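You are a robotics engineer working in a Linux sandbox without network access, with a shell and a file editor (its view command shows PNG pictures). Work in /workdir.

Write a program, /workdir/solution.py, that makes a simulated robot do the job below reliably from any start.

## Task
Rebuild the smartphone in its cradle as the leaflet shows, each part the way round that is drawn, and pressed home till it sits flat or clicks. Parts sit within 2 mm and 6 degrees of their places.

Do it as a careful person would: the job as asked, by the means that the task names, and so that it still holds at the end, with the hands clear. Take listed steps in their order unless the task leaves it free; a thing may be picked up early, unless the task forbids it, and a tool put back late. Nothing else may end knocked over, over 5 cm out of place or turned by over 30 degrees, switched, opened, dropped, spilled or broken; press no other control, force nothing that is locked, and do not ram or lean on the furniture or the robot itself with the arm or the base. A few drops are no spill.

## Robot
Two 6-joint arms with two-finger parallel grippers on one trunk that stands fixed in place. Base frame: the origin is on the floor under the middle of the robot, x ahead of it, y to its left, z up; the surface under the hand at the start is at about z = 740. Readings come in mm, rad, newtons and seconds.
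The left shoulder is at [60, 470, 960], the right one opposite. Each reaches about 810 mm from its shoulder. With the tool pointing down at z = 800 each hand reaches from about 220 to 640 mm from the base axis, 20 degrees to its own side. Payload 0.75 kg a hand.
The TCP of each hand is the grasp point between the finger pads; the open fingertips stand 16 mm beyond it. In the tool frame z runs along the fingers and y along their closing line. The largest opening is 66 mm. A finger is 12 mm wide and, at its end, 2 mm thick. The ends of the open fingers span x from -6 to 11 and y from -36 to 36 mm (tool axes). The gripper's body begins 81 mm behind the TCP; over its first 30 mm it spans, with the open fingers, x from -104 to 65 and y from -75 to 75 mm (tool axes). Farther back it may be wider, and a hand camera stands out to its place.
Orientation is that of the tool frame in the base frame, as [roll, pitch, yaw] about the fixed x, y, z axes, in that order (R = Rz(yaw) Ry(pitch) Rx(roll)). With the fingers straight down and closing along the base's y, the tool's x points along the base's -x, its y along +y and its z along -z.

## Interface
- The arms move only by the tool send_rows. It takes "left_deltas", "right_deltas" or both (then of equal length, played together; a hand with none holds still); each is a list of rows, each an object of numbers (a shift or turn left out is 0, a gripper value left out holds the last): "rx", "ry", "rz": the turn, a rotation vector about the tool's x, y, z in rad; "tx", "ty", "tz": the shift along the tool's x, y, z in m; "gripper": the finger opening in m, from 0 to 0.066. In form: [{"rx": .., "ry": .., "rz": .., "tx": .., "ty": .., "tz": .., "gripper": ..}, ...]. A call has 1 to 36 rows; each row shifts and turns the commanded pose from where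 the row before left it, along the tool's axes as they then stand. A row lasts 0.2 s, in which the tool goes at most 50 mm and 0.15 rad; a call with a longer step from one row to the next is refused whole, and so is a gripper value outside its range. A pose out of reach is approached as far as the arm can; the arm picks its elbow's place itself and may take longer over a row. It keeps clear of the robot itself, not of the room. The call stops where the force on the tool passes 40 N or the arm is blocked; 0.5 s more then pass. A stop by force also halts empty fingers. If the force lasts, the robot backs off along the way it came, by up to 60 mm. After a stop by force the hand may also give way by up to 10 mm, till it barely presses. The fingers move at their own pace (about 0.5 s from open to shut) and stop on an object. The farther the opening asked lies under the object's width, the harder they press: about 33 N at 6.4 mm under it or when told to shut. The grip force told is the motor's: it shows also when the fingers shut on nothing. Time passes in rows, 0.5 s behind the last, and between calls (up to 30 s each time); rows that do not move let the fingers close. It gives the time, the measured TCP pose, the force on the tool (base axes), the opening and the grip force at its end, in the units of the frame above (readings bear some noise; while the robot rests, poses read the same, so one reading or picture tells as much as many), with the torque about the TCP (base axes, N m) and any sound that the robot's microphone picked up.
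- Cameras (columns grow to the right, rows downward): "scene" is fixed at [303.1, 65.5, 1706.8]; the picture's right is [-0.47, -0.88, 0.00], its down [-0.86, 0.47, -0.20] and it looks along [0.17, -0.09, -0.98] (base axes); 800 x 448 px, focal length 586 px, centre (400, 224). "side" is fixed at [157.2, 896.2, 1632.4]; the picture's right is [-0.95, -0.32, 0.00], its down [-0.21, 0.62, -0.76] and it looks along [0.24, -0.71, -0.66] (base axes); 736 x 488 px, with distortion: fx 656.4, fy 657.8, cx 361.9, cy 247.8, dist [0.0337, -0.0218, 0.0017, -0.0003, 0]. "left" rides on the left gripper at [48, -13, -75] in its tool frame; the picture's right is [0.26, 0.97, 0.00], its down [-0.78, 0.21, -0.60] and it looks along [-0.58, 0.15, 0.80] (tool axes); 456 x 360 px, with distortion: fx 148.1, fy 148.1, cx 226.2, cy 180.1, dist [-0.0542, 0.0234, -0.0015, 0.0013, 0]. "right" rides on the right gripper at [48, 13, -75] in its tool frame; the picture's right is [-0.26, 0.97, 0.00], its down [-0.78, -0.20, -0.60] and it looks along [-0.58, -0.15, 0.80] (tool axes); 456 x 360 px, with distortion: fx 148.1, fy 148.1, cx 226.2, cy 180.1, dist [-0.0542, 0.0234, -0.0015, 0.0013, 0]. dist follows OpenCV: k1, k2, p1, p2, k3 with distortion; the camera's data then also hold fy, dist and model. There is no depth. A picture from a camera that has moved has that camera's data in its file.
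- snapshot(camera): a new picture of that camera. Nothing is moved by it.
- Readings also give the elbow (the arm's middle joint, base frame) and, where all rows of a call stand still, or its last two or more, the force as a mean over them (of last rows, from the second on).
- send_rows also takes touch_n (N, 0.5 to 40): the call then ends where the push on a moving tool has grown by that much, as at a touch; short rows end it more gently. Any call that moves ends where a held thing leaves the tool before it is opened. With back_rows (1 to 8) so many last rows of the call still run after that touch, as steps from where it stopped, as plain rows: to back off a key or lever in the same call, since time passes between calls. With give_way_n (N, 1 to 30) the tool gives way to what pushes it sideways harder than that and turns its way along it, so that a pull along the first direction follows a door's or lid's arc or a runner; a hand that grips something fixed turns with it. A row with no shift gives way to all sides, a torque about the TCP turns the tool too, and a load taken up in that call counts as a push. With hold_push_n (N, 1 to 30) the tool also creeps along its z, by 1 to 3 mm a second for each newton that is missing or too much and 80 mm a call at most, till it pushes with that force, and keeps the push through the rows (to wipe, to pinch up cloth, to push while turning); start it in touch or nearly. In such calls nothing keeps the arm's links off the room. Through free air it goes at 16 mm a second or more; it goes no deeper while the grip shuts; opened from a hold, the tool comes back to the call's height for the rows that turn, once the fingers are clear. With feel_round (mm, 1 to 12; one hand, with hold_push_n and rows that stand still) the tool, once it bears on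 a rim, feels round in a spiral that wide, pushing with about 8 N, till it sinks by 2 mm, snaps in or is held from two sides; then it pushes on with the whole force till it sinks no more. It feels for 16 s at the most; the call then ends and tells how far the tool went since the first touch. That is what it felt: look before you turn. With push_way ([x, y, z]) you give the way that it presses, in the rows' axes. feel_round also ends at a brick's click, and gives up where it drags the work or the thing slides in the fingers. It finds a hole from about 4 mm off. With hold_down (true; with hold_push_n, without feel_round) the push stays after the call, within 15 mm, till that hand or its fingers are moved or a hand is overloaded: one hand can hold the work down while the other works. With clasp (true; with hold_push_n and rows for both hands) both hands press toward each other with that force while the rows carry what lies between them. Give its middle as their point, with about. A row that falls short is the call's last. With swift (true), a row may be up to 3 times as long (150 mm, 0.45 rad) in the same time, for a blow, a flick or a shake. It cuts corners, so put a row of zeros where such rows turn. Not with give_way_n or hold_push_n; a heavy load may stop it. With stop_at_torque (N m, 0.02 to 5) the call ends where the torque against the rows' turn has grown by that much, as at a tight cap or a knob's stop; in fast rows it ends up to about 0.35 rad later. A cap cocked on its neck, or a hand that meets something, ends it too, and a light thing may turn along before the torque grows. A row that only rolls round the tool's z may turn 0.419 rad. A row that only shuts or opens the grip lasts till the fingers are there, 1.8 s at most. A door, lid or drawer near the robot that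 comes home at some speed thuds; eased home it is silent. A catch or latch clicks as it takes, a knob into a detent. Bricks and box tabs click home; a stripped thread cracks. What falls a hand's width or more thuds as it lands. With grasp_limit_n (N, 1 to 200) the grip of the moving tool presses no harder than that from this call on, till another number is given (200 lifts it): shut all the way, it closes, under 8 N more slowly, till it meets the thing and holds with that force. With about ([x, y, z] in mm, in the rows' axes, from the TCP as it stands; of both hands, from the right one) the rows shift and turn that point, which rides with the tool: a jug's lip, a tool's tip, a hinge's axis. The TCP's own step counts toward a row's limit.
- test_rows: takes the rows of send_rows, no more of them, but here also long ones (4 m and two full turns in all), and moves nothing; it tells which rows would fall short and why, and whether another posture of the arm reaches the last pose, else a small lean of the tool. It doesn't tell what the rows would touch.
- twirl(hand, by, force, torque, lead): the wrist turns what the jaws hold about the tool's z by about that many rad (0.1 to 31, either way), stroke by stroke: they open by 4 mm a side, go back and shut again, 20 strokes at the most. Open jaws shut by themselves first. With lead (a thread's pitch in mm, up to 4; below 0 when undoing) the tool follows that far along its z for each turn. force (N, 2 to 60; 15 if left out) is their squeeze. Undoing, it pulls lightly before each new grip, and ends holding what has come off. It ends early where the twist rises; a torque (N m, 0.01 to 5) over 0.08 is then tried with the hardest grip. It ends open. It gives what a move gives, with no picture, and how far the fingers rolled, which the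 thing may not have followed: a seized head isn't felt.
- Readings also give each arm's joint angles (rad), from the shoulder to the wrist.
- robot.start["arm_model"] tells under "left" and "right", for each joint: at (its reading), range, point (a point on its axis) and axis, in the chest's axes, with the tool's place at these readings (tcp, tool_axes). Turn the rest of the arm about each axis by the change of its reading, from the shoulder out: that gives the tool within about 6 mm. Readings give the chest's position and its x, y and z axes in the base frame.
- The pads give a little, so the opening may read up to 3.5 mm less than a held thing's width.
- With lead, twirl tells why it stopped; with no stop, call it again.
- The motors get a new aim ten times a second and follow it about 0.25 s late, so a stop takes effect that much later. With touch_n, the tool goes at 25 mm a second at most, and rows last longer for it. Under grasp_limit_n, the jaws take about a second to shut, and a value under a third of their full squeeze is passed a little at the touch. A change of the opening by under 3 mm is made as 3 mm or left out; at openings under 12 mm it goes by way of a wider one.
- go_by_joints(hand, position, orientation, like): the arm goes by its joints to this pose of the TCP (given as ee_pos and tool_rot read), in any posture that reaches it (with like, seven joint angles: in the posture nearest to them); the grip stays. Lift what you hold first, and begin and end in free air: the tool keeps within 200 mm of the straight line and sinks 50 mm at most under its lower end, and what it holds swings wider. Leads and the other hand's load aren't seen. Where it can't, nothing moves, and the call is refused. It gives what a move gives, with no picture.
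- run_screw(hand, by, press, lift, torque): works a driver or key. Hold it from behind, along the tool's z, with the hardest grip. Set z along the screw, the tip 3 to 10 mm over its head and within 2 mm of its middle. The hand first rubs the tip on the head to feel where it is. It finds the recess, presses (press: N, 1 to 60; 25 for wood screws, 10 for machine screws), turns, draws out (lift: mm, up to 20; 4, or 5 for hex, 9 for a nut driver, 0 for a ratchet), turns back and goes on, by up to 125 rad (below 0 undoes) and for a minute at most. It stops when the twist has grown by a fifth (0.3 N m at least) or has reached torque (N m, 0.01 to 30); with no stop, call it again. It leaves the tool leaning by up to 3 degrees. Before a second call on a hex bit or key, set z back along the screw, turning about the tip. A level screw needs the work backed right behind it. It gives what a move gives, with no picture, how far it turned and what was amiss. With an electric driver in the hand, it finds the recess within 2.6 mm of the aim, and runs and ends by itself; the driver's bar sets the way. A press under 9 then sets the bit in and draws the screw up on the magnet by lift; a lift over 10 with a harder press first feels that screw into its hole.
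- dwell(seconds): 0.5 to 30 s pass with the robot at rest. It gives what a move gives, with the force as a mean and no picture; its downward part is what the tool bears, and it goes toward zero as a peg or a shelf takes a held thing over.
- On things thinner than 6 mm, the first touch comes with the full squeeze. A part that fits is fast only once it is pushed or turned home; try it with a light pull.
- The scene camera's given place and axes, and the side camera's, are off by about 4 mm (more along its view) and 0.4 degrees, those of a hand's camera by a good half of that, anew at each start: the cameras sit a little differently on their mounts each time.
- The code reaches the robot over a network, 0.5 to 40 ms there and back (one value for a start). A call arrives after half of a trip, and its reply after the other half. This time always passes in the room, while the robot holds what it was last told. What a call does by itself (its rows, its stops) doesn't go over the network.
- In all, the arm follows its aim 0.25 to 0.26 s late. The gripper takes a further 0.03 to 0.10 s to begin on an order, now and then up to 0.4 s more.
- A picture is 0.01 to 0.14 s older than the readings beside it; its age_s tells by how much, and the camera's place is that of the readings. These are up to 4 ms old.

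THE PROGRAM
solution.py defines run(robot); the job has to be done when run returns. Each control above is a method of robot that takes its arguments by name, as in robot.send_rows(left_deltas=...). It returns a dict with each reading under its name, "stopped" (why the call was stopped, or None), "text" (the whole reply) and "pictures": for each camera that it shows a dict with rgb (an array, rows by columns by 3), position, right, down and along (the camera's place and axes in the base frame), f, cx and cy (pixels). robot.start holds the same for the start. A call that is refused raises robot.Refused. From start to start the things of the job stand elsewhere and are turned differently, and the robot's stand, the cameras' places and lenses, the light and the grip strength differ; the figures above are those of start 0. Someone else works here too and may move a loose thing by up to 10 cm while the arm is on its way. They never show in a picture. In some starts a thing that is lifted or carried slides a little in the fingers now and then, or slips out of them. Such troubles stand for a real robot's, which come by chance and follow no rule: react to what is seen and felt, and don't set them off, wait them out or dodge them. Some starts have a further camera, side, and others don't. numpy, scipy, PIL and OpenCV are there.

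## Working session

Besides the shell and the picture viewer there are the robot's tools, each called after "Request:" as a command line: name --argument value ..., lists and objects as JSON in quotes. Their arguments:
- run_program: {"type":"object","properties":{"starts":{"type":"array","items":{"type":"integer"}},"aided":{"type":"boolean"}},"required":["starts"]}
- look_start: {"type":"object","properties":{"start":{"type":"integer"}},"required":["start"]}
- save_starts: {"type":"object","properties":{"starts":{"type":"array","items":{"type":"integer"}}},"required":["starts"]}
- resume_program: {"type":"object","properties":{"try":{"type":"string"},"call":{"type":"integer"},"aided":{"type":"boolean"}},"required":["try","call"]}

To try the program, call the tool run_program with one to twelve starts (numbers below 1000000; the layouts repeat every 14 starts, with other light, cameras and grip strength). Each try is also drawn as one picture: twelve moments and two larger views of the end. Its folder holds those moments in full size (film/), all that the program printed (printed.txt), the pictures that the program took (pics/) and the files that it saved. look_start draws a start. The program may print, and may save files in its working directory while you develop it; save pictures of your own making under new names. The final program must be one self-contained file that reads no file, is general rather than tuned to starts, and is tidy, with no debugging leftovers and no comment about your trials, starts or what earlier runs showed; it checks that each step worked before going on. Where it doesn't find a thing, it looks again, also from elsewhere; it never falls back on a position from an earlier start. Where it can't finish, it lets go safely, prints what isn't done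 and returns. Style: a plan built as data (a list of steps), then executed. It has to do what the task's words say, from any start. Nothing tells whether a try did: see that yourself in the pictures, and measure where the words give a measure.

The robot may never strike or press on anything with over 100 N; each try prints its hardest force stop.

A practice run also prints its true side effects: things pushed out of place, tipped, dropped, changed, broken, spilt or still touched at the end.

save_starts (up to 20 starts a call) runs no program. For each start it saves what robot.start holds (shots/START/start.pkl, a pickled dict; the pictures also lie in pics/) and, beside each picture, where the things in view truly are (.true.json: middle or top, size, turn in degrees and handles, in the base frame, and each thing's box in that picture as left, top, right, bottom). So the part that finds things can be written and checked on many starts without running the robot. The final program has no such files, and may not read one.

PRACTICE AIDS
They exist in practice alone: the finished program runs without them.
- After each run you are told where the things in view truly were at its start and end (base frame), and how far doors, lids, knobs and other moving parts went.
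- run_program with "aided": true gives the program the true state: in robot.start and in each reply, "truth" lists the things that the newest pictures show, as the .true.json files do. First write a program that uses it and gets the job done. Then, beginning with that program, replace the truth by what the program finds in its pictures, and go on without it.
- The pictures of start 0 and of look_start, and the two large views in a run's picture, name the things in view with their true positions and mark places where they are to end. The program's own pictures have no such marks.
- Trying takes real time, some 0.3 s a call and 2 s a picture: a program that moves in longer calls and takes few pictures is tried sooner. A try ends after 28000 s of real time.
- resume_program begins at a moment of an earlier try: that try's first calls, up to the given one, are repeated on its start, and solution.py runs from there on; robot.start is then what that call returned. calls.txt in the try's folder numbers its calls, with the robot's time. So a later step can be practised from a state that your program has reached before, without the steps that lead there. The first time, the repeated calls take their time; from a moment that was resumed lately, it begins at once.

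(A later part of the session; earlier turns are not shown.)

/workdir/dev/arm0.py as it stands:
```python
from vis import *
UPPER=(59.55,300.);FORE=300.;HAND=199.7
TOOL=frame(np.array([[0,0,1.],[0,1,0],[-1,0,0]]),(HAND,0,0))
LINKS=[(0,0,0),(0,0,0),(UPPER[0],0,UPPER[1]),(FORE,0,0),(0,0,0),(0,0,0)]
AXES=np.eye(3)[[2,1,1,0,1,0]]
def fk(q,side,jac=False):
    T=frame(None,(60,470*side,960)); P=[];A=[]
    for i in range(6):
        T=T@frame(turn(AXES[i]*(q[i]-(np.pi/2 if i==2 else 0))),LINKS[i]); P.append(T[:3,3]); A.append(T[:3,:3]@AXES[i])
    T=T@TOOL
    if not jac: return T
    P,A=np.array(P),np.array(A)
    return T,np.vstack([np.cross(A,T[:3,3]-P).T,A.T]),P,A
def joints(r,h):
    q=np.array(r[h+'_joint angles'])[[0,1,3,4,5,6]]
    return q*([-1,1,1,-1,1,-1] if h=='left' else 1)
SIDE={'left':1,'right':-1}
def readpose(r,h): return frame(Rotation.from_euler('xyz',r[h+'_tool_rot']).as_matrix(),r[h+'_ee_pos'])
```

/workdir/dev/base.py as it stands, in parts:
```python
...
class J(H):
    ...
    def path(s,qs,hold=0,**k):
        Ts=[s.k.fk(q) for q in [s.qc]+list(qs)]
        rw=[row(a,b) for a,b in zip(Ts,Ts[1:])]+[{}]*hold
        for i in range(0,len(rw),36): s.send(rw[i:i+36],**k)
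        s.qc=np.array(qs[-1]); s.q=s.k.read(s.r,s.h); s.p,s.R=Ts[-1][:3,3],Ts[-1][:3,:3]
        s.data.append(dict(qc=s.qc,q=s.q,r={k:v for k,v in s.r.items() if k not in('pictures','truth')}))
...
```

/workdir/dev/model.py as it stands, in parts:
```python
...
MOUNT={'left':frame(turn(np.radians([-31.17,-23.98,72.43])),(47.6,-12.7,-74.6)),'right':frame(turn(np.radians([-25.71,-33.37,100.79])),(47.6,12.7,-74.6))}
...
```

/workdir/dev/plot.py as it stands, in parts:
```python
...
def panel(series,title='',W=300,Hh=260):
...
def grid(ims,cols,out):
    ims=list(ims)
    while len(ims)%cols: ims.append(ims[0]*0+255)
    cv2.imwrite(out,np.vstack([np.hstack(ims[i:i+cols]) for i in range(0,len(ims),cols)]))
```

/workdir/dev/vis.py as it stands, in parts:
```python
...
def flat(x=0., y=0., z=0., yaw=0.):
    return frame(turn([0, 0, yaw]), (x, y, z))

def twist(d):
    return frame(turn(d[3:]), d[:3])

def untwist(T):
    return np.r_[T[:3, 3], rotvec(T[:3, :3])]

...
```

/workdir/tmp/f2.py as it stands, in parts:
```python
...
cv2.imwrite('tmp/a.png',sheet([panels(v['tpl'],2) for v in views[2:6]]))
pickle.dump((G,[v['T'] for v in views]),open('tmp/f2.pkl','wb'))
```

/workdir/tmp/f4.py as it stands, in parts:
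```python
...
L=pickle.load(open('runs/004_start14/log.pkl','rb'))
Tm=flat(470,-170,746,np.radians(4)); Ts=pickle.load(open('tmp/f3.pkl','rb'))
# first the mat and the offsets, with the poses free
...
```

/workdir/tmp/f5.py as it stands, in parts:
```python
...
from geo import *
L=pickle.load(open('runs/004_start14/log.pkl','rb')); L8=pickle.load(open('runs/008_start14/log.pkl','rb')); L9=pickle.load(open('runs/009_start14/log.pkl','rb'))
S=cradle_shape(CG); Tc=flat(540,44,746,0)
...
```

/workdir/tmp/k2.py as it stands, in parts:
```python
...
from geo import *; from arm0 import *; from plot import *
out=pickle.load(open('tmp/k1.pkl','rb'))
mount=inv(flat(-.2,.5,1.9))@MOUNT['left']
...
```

```bash
cd /workdir; cat > tmp/k3.py <<'E'
import sys,pickle,time; sys.path.insert(0,'dev')
from geo import *; from arm0 import *
from scipy.optimize import least_squares
L=pickle.load(open('runs/004_start14/log.pkl','rb'))
out=pickle.load(open('tmp/k1.pkl','rb'))
obs={'left':[],'right':[]}
for o in out:
    if o['like']>.75 and (o['run'] in('004','009') or o['i'] in(0,3)): obs['left'].append((o['read'],inv(o['cam'])@flat(540,44,746),'cradle',o['tag']))
Gf,Ts=pickle.load(open('tmp/f2.pkl','rb'))
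for i,T in zip([1,2,3,4,5,6,7,8],Ts):
    if i!=5: obs['left'].append((L[i]['read'],T@flat(0,0,.6),'frame',L[i]['tag']))
for i,T in zip(range(31,45),pickle.load(open('tmp/f3.pkl','rb'))): obs['right'].append((L[i]['read'],T,'mat',L[i]['tag']))
B0=dict(cradle=flat(540,44,746),frame=flat(553,212,753,-.035),mat=flat(470,-170,746,.07))
def sag(q,side):
    T,J,P,A=fk(q,side,True); g=np.array([0,0,-1.]); tau=np.zeros(6)
    for m,p,n in((.8,P[4]+T[:3,2]*70,6),(.5,(P[2]+P[4])/2,3),(.8,P[2],2)):
        tau[:n]+=m*np.sum(A[:n]*np.cross(p-P[:n],g),1)*9.81e-3
    return tau
for h,off in(('left',(-.2,.5,1.9)),('right',(.4,1.6,-1.2))):
    mount=inv(flat(*off))@MOUNT[h]; names=sorted({o[2] for o in obs[h]})
    for use in(0,1,2):
        def res(x,show=False):
            r=[]
            for rd,T,b,tag in obs[h]:
                q=joints(rd,h); k=names.index(b); Tb=B0[b]@flat(*x[18+3*k:20+3*k],0,x[20+3*k]/1e3)
                Tt=fk(q+(x[:6]+(use>0)*x[6:12]*sag(q,SIDE[h]))/1e3,SIDE[h])@inv(fk(q,SIDE[h]))@readpose(rd,h)@twist((use>1)*x[12:18]*[1,1,1,1e-3,1e-3,1e-3])
                e=untwist(inv(Tt)@Tb@inv(T)@inv(mount))*[1,1,1,1e3,1e3,1e3]; r.append(e/[.5,.5,.5,5,5,4])
                if show: print(tag.ljust(28),e)
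            return np.r_[np.ravel(r),x[:6]/30,x[6:12]/10,x[12:18]/[2,2,2,10,10,10],x[18:]/np.tile([5,5,20],len(names))]
        s=least_squares(res,np.zeros(18+3*len(names))); print(h,use,s.cost,s.x)
    res(s.x,True)
E
python3 tmp/k3.py
```

```text
left 0 69.6669599629841 [ -8.09   0.72   1.21   3.94 -51.12 -41.14   0.     0.     0.    -0.    -0.     0.    -0.     0.    -0.     0.    -0.    -0.     6.65  -2.93  -6.12   8.01  -3.84 -13.08]
left 1 63.546992125644834 [ -7.59   6.91   3.93   3.01 -49.01 -38.74  -0.    -0.66  -1.26   6.57 -13.07  -0.     0.    -0.    -0.    -0.    -0.    -0.     6.79  -2.9   -7.64   8.05  -3.63 -14.89]
left 2 50.58986322903837 [ -7.68   8.54  -1.57   2.18 -49.56 -35.13   0.    -0.79   0.29   4.89  -9.18  -0.     0.16   0.14   0.01  -3.46   4.51  -4.02   6.83  -3.12  -7.21   8.22  -3.79 -13.22]
a                            [-0.14 -0.4  -0.73 -3.33  3.44 -1.38]
a                            [-0.05 -0.15 -0.1  -3.   -2.29  1.19]
none                         [ 0.24  0.19  0.1   0.1  -1.37  0.37]
none                         [ 0.01  0.19  0.16  2.46 -1.    1.28]
530,43,805,0,0               [ 0.21 -0.62  0.46 -7.1  -2.65 -2.86]
530,43,805,0,25              [ 0.21  1.47  1.75 -0.95 -0.53  2.73]
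610,43,805,0,30              [ 0.4  -0.61  0.03 -2.91 -0.48  1.1 ]
546,10,805,-90,0             [ 0.15  0.11 -0.84 -2.37 -7.96 -0.32]
490,0,805,-90,25             [ 0.29  0.9   1.95 -4.22  2.35 -2.03]
600,0,805,-90,25             [ 0.39 -0.55  0.3   1.63 -1.95 -2.39]
((490, 44, 800), 90, -35)    [0.06 0.1  0.   5.71 0.34 0.84]
((540, 44, 800), 90, -35)    [-0.34  0.12 -0.02  4.17  3.46  0.99]
((500, 44, 800), -90, 35)    [-0.15 -0.03  0.49  1.49  0.86  2.27]
540,212,800,0,0              [-0.16 -0.01 -0.45 -1.25 -3.07 -0.59]
580,212,795,0,0              [ 0.05  0.21 -0.27  9.09  3.87 -1.45]
560,212,795,-30,25           [-0.57 -0.26 -0.92 -3.35  0.51  0.87]
610,212,795,0,30             [-0.29 -0.39 -0.23 -1.06  0.72  0.42]
553,170,795,-90,25           [-0.21 -0.08 -0.73  2.4   4.2  -0.62]
590,170,795,-90,25           [ 0.1  -0.48 -0.28  4.04  1.77 -0.13]
510,170,795,-90,25           [-0.18  0.3  -0.7  -2.41  0.93 -0.94]
right 0 39.3881749267949 [ 14.11  -1.92   5.17 -43.43  -3.57  59.21   0.     0.    -0.    -0.     0.     0.    -0.     0.     0.     0.    -0.     0.    -0.35  -1.    -0.88]
right 1 38.28295738273252 [ 14.35  -0.13   7.23 -43.73  -2.59  59.91  -0.    -0.02  -1.93  -1.17   7.17  -0.     0.    -0.    -0.    -0.     0.    -0.     0.08  -0.68  -1.34]
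right 2 28.6418762913358 [ 13.54   2.17   4.05 -40.73  -3.37  53.62   0.    -0.17  -0.83  -7.6    1.54  -0.     0.68  -0.23  -0.75   4.41  -2.99   5.93  -0.64  -0.79  -3.35]
480,-170,830,0,0             [-0.1   0.17  0.15 -2.31  1.79 -1.55]
430,-140,795,0,0             [-0.17  0.18  0.4  -2.3   2.68 -1.24]
430,-210,795,0,0             [-0.42  0.01 -0.   -1.01  2.1   1.68]
490,-170,795,0,0             [ 1.27  0.66 -0.82  9.92 -0.46 14.54]
540,-130,795,0,0             [-0.1   0.13  0.38 -1.64  0.71 -1.59]
540,-200,795,0,0             [-0.36  0.01  0.18 -2.55  1.06 -1.01]
585,-130,795,0,25            [ 0.28  0.09 -0.34  1.19 -7.94 -1.18]
585,-200,795,0,25            [-0.28 -0.25 -0.5   4.94 -7.14  1.41]
530,-130,795,0,25            [ 0.27 -0.19  0.26 -3.02 -3.98 -3.28]
530,-200,795,0,25            [-0.13 -0.18 -0.01 -0.05 -1.43 -2.02]
475,-170,795,0,25            [-0.1  -0.19  0.06 -0.71  1.59 -2.52]
420,-140,795,0,25            [ 0.06 -0.39  0.58 -1.31  1.84 -1.97]
420,-210,795,0,25            [-0.19  0.01 -0.26 -0.23  0.96  0.44]
470,-150,795,90,25           [ 0.01 -0.1  -0.14  0.17  7.51 -0.76]
```

```bash
cd /workdir
cat runs/006_start14/solution.py; cat runs/007_start14/solution.py; ls runs/006_start14 runs/007_start14; cat dev/plot.py; head -c 1500 runs/007_start14/printed.txt
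```

```text
import sys; sys.path.insert(0,'/workdir/dev')
from base import *
def run(robot):
    L=J(robot,'left')
    L.goT((450,100,900),down(0,0))
    L.goT((450,100,900),down(-90,0))
    L.goT((450,100,900),down(-180,0))
    L.goT((520,45,870),down(-180,-35))
    L.goT((585,45,820),down(-180,-35))
    def sh(tag):
        r=L.r
        print(tag,r['time_s'],np.array(r['left_ee_pos'])-L.p,((np.array(r['left_joint angles'])[IDX]-L.qc)*1000).round().astype(int),r['left_wrist_force'],r['left_wrist_torque'])
    for i in range(5): L.send([{}]); sh('zero')
    for i in range(4): L.r=robot.dwell(seconds=0.5); sh('dwell')
    for i in range(3): L.send([{}]*10); sh('zero10')
    p0=L.p.copy()
    for ax in range(3):
        for i in range(14):
            p=L.p.copy(); p[ax]+=(-0.3 if ax==2 else 0.3)
            L.goT(p,L.R,hold=1); 
            r=L.r; print(ax,L.p-p0,np.array(r['left_ee_pos'])-p0,((np.array(r['left_joint angles'])[IDX]-L.qc)*1000).round().astype(int),r['left_wrist_force'])
    # decaying shake, then read
    q0=L.qc.copy(); A=np.array([.012,.025,.03,.012,.012,.012])
    for t in range(6):
        qs=[q0+A*a*(-1)**(i+t) for i,a in enumerate(np.linspace(1,0.1,10))]
        L.path(qs+[q0],1); sh('shake')
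import sys; sys.path.insert(0,'/workdir/dev')
from base import *
def run(robot):
    L=J(robot,'left')
    print(robot.test_rows(left_deltas=[{'tx':-0.6}]))
    L.go((450,100,900),down(0,0))
    L.go((450,100,900),down(-90,0))
    L.go((450,100,900),down(-180,0))
    L.go((520,45,870),down(-180,-35))
    L.go((580,45,830),down(-180,-35))
    out=[]
    def step(p,R,tag):
        L.send([row(T_(L.R,L.p),T_(R,p)),{}]); L.p,L.R=p,R
        r=L.r
        out.append((tag,p,Rot.from_matrix(R).as_euler('xyz'),r['left_ee_pos'],r['left_tool_rot'],r['left_joint angles'],r['left_wrist_force'],r['left_wrist_torque']))
    for i in range(40): step(L.p+[0.1,0,0],L.R,'x')
    for i in range(40): step(L.p+[0,-0.1,0],L.R,'y')
    for i in range(40): step(L.p+[0,0,0.1],L.R,'z')
    for ax in range(3):
        for i in range(40):
            e=Rot.from_matrix(L.R).as_euler('xyz'); e[ax]+=0.001
            step(L.p,Rot.from_euler('xyz',e).as_matrix(),'rpy'[ax]+'r')
    pickle.dump(out,open('out.pkl','wb'))
runs/006_start14:
calls.txt
film
film.png
pics
printed.txt
solution.py

runs/007_start14:
calls.txt
film
film.png
out.pkl
pics
printed.txt
solution.py
import cv2,numpy as np
COL=[(200,0,0),(0,140,0),(0,0,220),(160,120,0),(160,0,160),(0,140,200),(0,0,0)]
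def panel(series,title='',W=300,Hh=260):
    im=np.full((Hh,W,3),255,np.uint8)
    xs=np.concatenate([np.asarray(s[0],float) for s in series]); ys=np.concatenate([np.asarray(s[1],float) for s in series])
    x0,x1,y0,y1=xs.min(),xs.max()+1e-9,ys.min(),ys.max()+1e-9
    fx=lambda x:(38+(np.asarray(x)-x0)/(x1-x0)*(W-46)); fy=lambda y:(Hh-18-(np.asarray(y)-y0)/(y1-y0)*(Hh-36))
    def ticks(a,b):
        st=10**np.floor(np.log10((b-a)/3)); st*=[m for m in(1,2,5,10) if (b-a)/(st*m)<8][0]
        return np.arange(np.ceil(a/st)*st,b,st)
    for t in ticks(x0,x1):
        cv2.line(im,(int(fx(t)),14),(int(fx(t)),Hh-16),(225,)*3); cv2.putText(im,f'{t:.4g}',(int(fx(t))-8,Hh-4),0,0.33,0)
    for t in ticks(y0,y1):
        cv2.line(im,(36,int(fy(t))),(W,int(fy(t))),(225,)*3); cv2.putText(im,f'{t:.4g}',(1,int(fy(t))+3),0,0.33,0)
    for i,s in enumerate(series):
        P=np.c_[fx(s[0]),fy(s[1])].astype(np.int32)
        if len(s)<3: cv2.polylines(im,[P],False,COL[i%7],1,cv2.LINE_AA)
        for p in P: cv2.circle(im,tuple(map(int,p)),1,COL[i%7],-1)
    cv2.putText(im,title,(40,11),0,0.4,0)
    return im
def grid(ims,cols,out):
    ims=list(ims)
    while len(ims)%cols: ims.append(ims[0]*0+255)
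    cv2.imwrite(out,np.vstack([np.hstack(ims[i:i+cols]) for i in range(0,len(ims),cols)]))
{'stopped': None, 'text': 'left hand would fall short: row 1 (row 1: the arm is stretched; short by 517.0 mm and 0.0 rad; no clear posture reaches the last pose from here)', 'left hand would fall short': 'row 1 (row 1: the arm is stretched; short by 517.0 mm and 0.0 rad; no clear posture reaches the last pose from here)', 'truth': [{'name': 'screen frame', 'centre': [553.0, 212.0, 756.0], 'size': [60.0, 136.0, 7.0], 'yaw': -92.0, 'tilt': 0, 'foot_top_z': [753.0, 760.0]}, {'name': 'earpiece', 'centre': [559.0, -226.0, 755.0], 'size': [18.0, 10.0, 5.0], 'yaw': -86.0, 'tilt': 0, 'foot_top_z': [753.0, 758.0]}, {'name': 'loudspeaker', 'centre': [496.0, -106.0, 756.0], 'size': [22.0, 18.0, 5.0], 'yaw': -86.0, 'tilt': 0, 'foot_top_z': [753.0, 758.0]}, {'name': 'vibration unit', 'centre': [504.0, -230.0, 756.0], 'size': [11.0, 16.0, 5.0], 'yaw': -86.0, 'tilt': 0, 'foot_top_z': [753.0, 758.0]}, {'name': 'main board', 'centre': [416.0, 217.0, 755.0], 'size': [53.0, 24.0, 4.0], 'yaw': -92.0, 'tilt': 0, 'foot_top_z': [753.0, 757.0]}, {'name': 'flat battery pack', 'centre': [420.0, 307.0, 756.0], 'size': [53.0, 56.0, 5.0], 'yaw': -92.0, 'tilt': 0, 'foot_top_z': [753.0, 758.0]}, {'name': 'main camera', 'centre': [551.0, -102.0, 756.0], 'size': [14.0, 14.0, 7.0], 'yaw': -86.0, 'tilt': 0, 'foot_top_z': [753.0, 760.0]}, {'name': 'wide camera', 'centre': [555.0, -164.0, 756.0], 'size': [12.0, 12.0, 6.0], 'yaw': -86.0, 'tilt': 0, 'foot_top_z': [753.0, 759.0]}, {'name': 'charging socket block', 
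```

```bash
cd /workdir; cat > tmp/p4.py <<'E'
import sys,pickle; sys.path.insert(0,'dev')
from plot import *
o=pickle.load(open('runs/007_start14/out.pkl','rb'))
n=np.arange(len(o)); P=np.array([a[1] for a in o]); Q=np.array([a[3] for a in o]); J=np.array([a[5] for a in o])[:,[0,1,3,4,5,6]]*1e3; F=np.array([a[6] for a in o])
ims=[panel([(n,P[:,i]),(n,Q[:,i])],'xyz'[i],600) for i in range(3)]+[panel([(n,J[:,i])],f'j{i}',600) for i in range(6)]+[panel([(n,F[:,i])],f'F{i}',600) for i in range(3)]
grid(ims,3,'tmp/a.png')
E
python3 tmp/p4.py; sed -n 1,60p runs/006_start14/printed.txt
```

```text
zero 13.4 [-2.1 -1.1  0.1] [ 2 -1 -1  7  7  3] [-10.9, 10.7, 0.9] [-0.05, -0.08, -0.03]
zero 14.2 [-2.  -1.2  0.1] [ 2 -1 -1  7  7  3] [-10.7, 11.0, 1.6] [-0.08, -0.1, 0.0]
zero 14.9 [-2.  -1.2  0.1] [ 2 -1 -3  7  7  3] [-10.4, 10.1, 1.3] [-0.08, -0.08, 0.01]
zero 15.6 [-2.  -1.2  0.1] [ 2 -1 -3  7  7  3] [-8.8, 9.9, 1.2] [-0.06, -0.09, 0.01]
zero 16.3 [-1.9 -1.2  0.2] [ 2 -1 -3  7  7  3] [-10.3, 9.6, 0.9] [-0.08, -0.1, 0.0]
dwell 17.3 [-1.9 -1.3  0.1] [ 2  1 -3  7  7  3] [-8.7, 8.3, 0.6] [-0.11, -0.04, 0.02]
dwell 18.3 [-1.8 -1.3  0.1] [ 2  1 -5  7  7  3] [-9.0, 9.0, 0.8] [-0.05, -0.04, 0.02]
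dwell 19.3 [-1.8 -1.3  0.1] [ 2  1 -5  7  7  3] [-7.7, 8.5, 1.3] [-0.02, -0.09, 0.0]
dwell 20.3 [-1.7 -1.3  0.1] [ 2  1 -5  7  7  3] [-6.5, 8.1, 1.2] [-0.04, -0.08, 0.04]
zero10 22.8 [-1.6 -1.3  0. ] [ 2  1 -7  7  7  3] [-6.1, 6.4, 1.0] [-0.05, -0.01, -0.02]
zero10 25.4 [-1.6 -1.3 -0.1] [ 2  3 -7  7  7  3] [-6.3, 5.3, 1.4] [-0.03, -0.06, 0.06]
zero10 27.9 [-1.4 -1.3  0. ] [ 2  3 -7  7  7  3] [-5.2, 5.3, 1.7] [-0.07, -0.02, 0.04]
0 [ 0.3  0.  -0. ] [-1.4 -1.3 -0.1] [ 2  2 -4  7  6  5] [-5.0, 5.3, 1.0]
0 [ 0.6  0.  -0. ] [-1.2 -1.6  0.2] [  3   3 -11   9  12   3] [-10.5, 11.1, 1.5]
0 [ 0.9  0.  -0. ] [-1.  -1.7 -0.5] [  3   5 -12   8  10   2] [-10.7, 10.5, 1.4]
0 [ 1.2  0.  -0. ] [-0.9 -1.8 -0.5] [ 4  3 -8  8  9  4] [-10.5, 10.6, 1.8]
0 [ 1.5  0.  -0. ] [-0.4 -2.1 -0.7] [  4   7 -13   7  12   3] [-11.2, 11.6, 0.2]
0 [ 1.8  0.  -0. ] [-0.4 -2.2 -0.6] [  4   6 -12   8  11   4] [-11.3, 10.8, 1.7]
0 [ 2.1  0.  -0. ] [-0.3 -2.2 -0.6] [ 5  4 -8  8  9  6] [-10.5, 11.3, 0.1]
0 [ 2.4  0.  -0. ] [-0.3 -2.3 -1.1] [ 5  3 -7  7  9  4] [-10.8, 11.2, 0.9]
0 [ 2.7  0.  -0. ] [-0.3 -2.3 -1.1] [ 5  2 -4  6  8  5] [-10.4, 10.7, 1.3]
0 [ 3.  0. -0.] [ 0.4 -3.4 -0.8] [  6   9 -19  10  13   2] [-11.7, 12.9, 0.7]
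0 [ 3.3  0.  -0. ] [ 0.5 -3.4 -0.7] [  6   7 -16   9  12   3] [-9.9, 10.7, 2.0]
0 [ 3.6  0.  -0. ] [ 0.7 -3.5 -1.3] [  6  10 -17   9  13   2] [-11.1, 11.5, 1.8]
0 [ 3.9  0.  -0. ] [ 0.8 -3.5 -1.3] [  7   8 -14   8  11   4] [-8.2, 10.1, 1.3]
0 [ 4.2  0.  -0. ] [ 0.9 -3.5 -1.3] [  7   6 -10   7  10   5] [-9.3, 8.2, 1.3]
1 [ 4.2  0.3 -0. ] [ 0.9 -3.5 -1.3] [  8   8 -16   8  12   4] [-7.5, 9.2, 1.5]
1 [ 4.2  0.6 -0. ] [ 1.1 -3.3 -1.1] [  6  11 -20   8  14   4] [-7.3, 8.0, 1.0]
1 [ 4.2  0.9 -0. ] [ 1.2 -3.2 -1.1] [  6  13 -23   8  15   3] [-7.8, 6.5, 1.3]
1 [ 4.2  1.2 -0. ] [ 1.3 -3.2 -1.1] [  7  14 -27   9  17   3] [-6.2, 7.3, 2.7]
1 [ 4.2  1.5 -0. ] [ 1.3 -3.4 -2.2] [  7  15 -23   9  12   2] [4.0, -4.8, 1.6]
1 [ 4.2  1.8 -0. ] [ 1.3 -3.3 -2.4] [  7  17 -27  10  13   1] [3.7, -4.2, 1.0]
1 [ 4.2  2.1 -0. ] [ 1.3 -3.2 -2.6] [  8  18 -30  10  15   1] [3.6, -4.3, 0.1]
1 [ 4.2  2.4 -0. ] [ 1.3 -3.1 -2.7] [  8  20 -33  10  17   0] [3.8, -3.4, 0.9]
1 [ 4.2  2.7 -0. ] [ 0.7 -3.  -4. ] [  8  20 -32  11  16  -1] [4.5, -5.6, 0.7]
1 [ 4.2  3.  -0. ] [ 0.  -1.5 -7.5] [  9  21 -21  11  11   1] [8.0, -7.7, -1.4]
1 [ 4.2  3.3 -0. ] [ 0.  -1.4 -7.6] [  7  21 -25  12  13   0] [7.0, -7.5, -0.5]
1 [ 4.2  3.6 -0. ] [ 0.  -1.3 -7.6] [  7  23 -28  12  14   0] [6.6, -7.2, -1.8]
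1 [ 4.2  3.9 -0. ] [ 0.1 -1.1 -7.7] [  8  24 -29  12  16  -1] [6.3, -6.5, -1.0]
1 [ 4.2  4.2 -0. ] [ 0.1 -1.  -7.7] [  8  26 -32  13  16  -2] [5.8, -6.3, 0.0]
2 [ 4.2  4.2 -0.3] [-0.1 -0.8 -7.8] [  8  26 -32  13  17  -2] [4.9, -5.8, -0.5]
2 [ 4.2  4.2 -0.6] [ -0.4   0.4 -11.2] [  6  23 -19  11   8  -2] [8.0, -9.3, -0.7]
2 [ 4.2  4.2 -0.9] [ -0.4   0.5 -11.2] [  6  23 -17  11   9  -3] [8.1, -9.9, -1.4]
2 [ 4.2  4.2 -1.2] [ -0.3   0.8 -11.2] [  6  24 -23  11  12  -3] [-5.1, 5.8, -0.2]
2 [ 4.2  4.2 -1.5] [ -0.2   0.8 -10.9] [  6  24 -23  12  13  -3] [-4.9, 5.9, -0.3]
2 [ 4.2  4.2 -1.8] [ -0.2   0.8 -10.8] [  6  22 -19  12  12  -4] [6.1, -7.6, -1.2]
2 [ 4.2  4.2 -2.1] [  0.1   0.7 -10.7] [  6  21 -20  12  11  -4] [3.5, -4.3, -0.7]
2 [ 4.2  4.2 -2.4] [  0.    0.7 -10.6] [  6  21 -20  12  12  -4] [1.5, -2.0, -0.3]
2 [ 4.2  4.2 -2.7] [  0.1   0.8 -10.5] [  6  20 -20  12  12  -5] [1.8, -1.6, -1.0]
2 [ 4.2  4.2 -3. ] [  0.1   0.8 -10.5] [  6  20 -20  13  13  -5] [1.4, -1.9, -0.3]
2 [ 4.2  4.2 -3.3] [  0.1   1.2 -11.7] [  6  18 -13   9   8  -2] [8.6, -9.0, -2.1]
2 [ 4.2  4.2 -3.6] [  0.1   1.3 -11.8] [  6  18 -13   9   9  -3] [7.7, -8.6, -1.0]
2 [ 4.2  4.2 -3.9] [  0.1   1.4 -11.8] [  6  18 -11   9   9  -3] [7.0, -7.0, -1.5]
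2 [ 4.2  4.2 -4.2] [  0.3   1.4 -11.7] [  6  17 -16   9  10  -3] [-0.8, 1.0, -1.0]
Traceback (most recent call last):
  File "solution.py", line 26, in run
```

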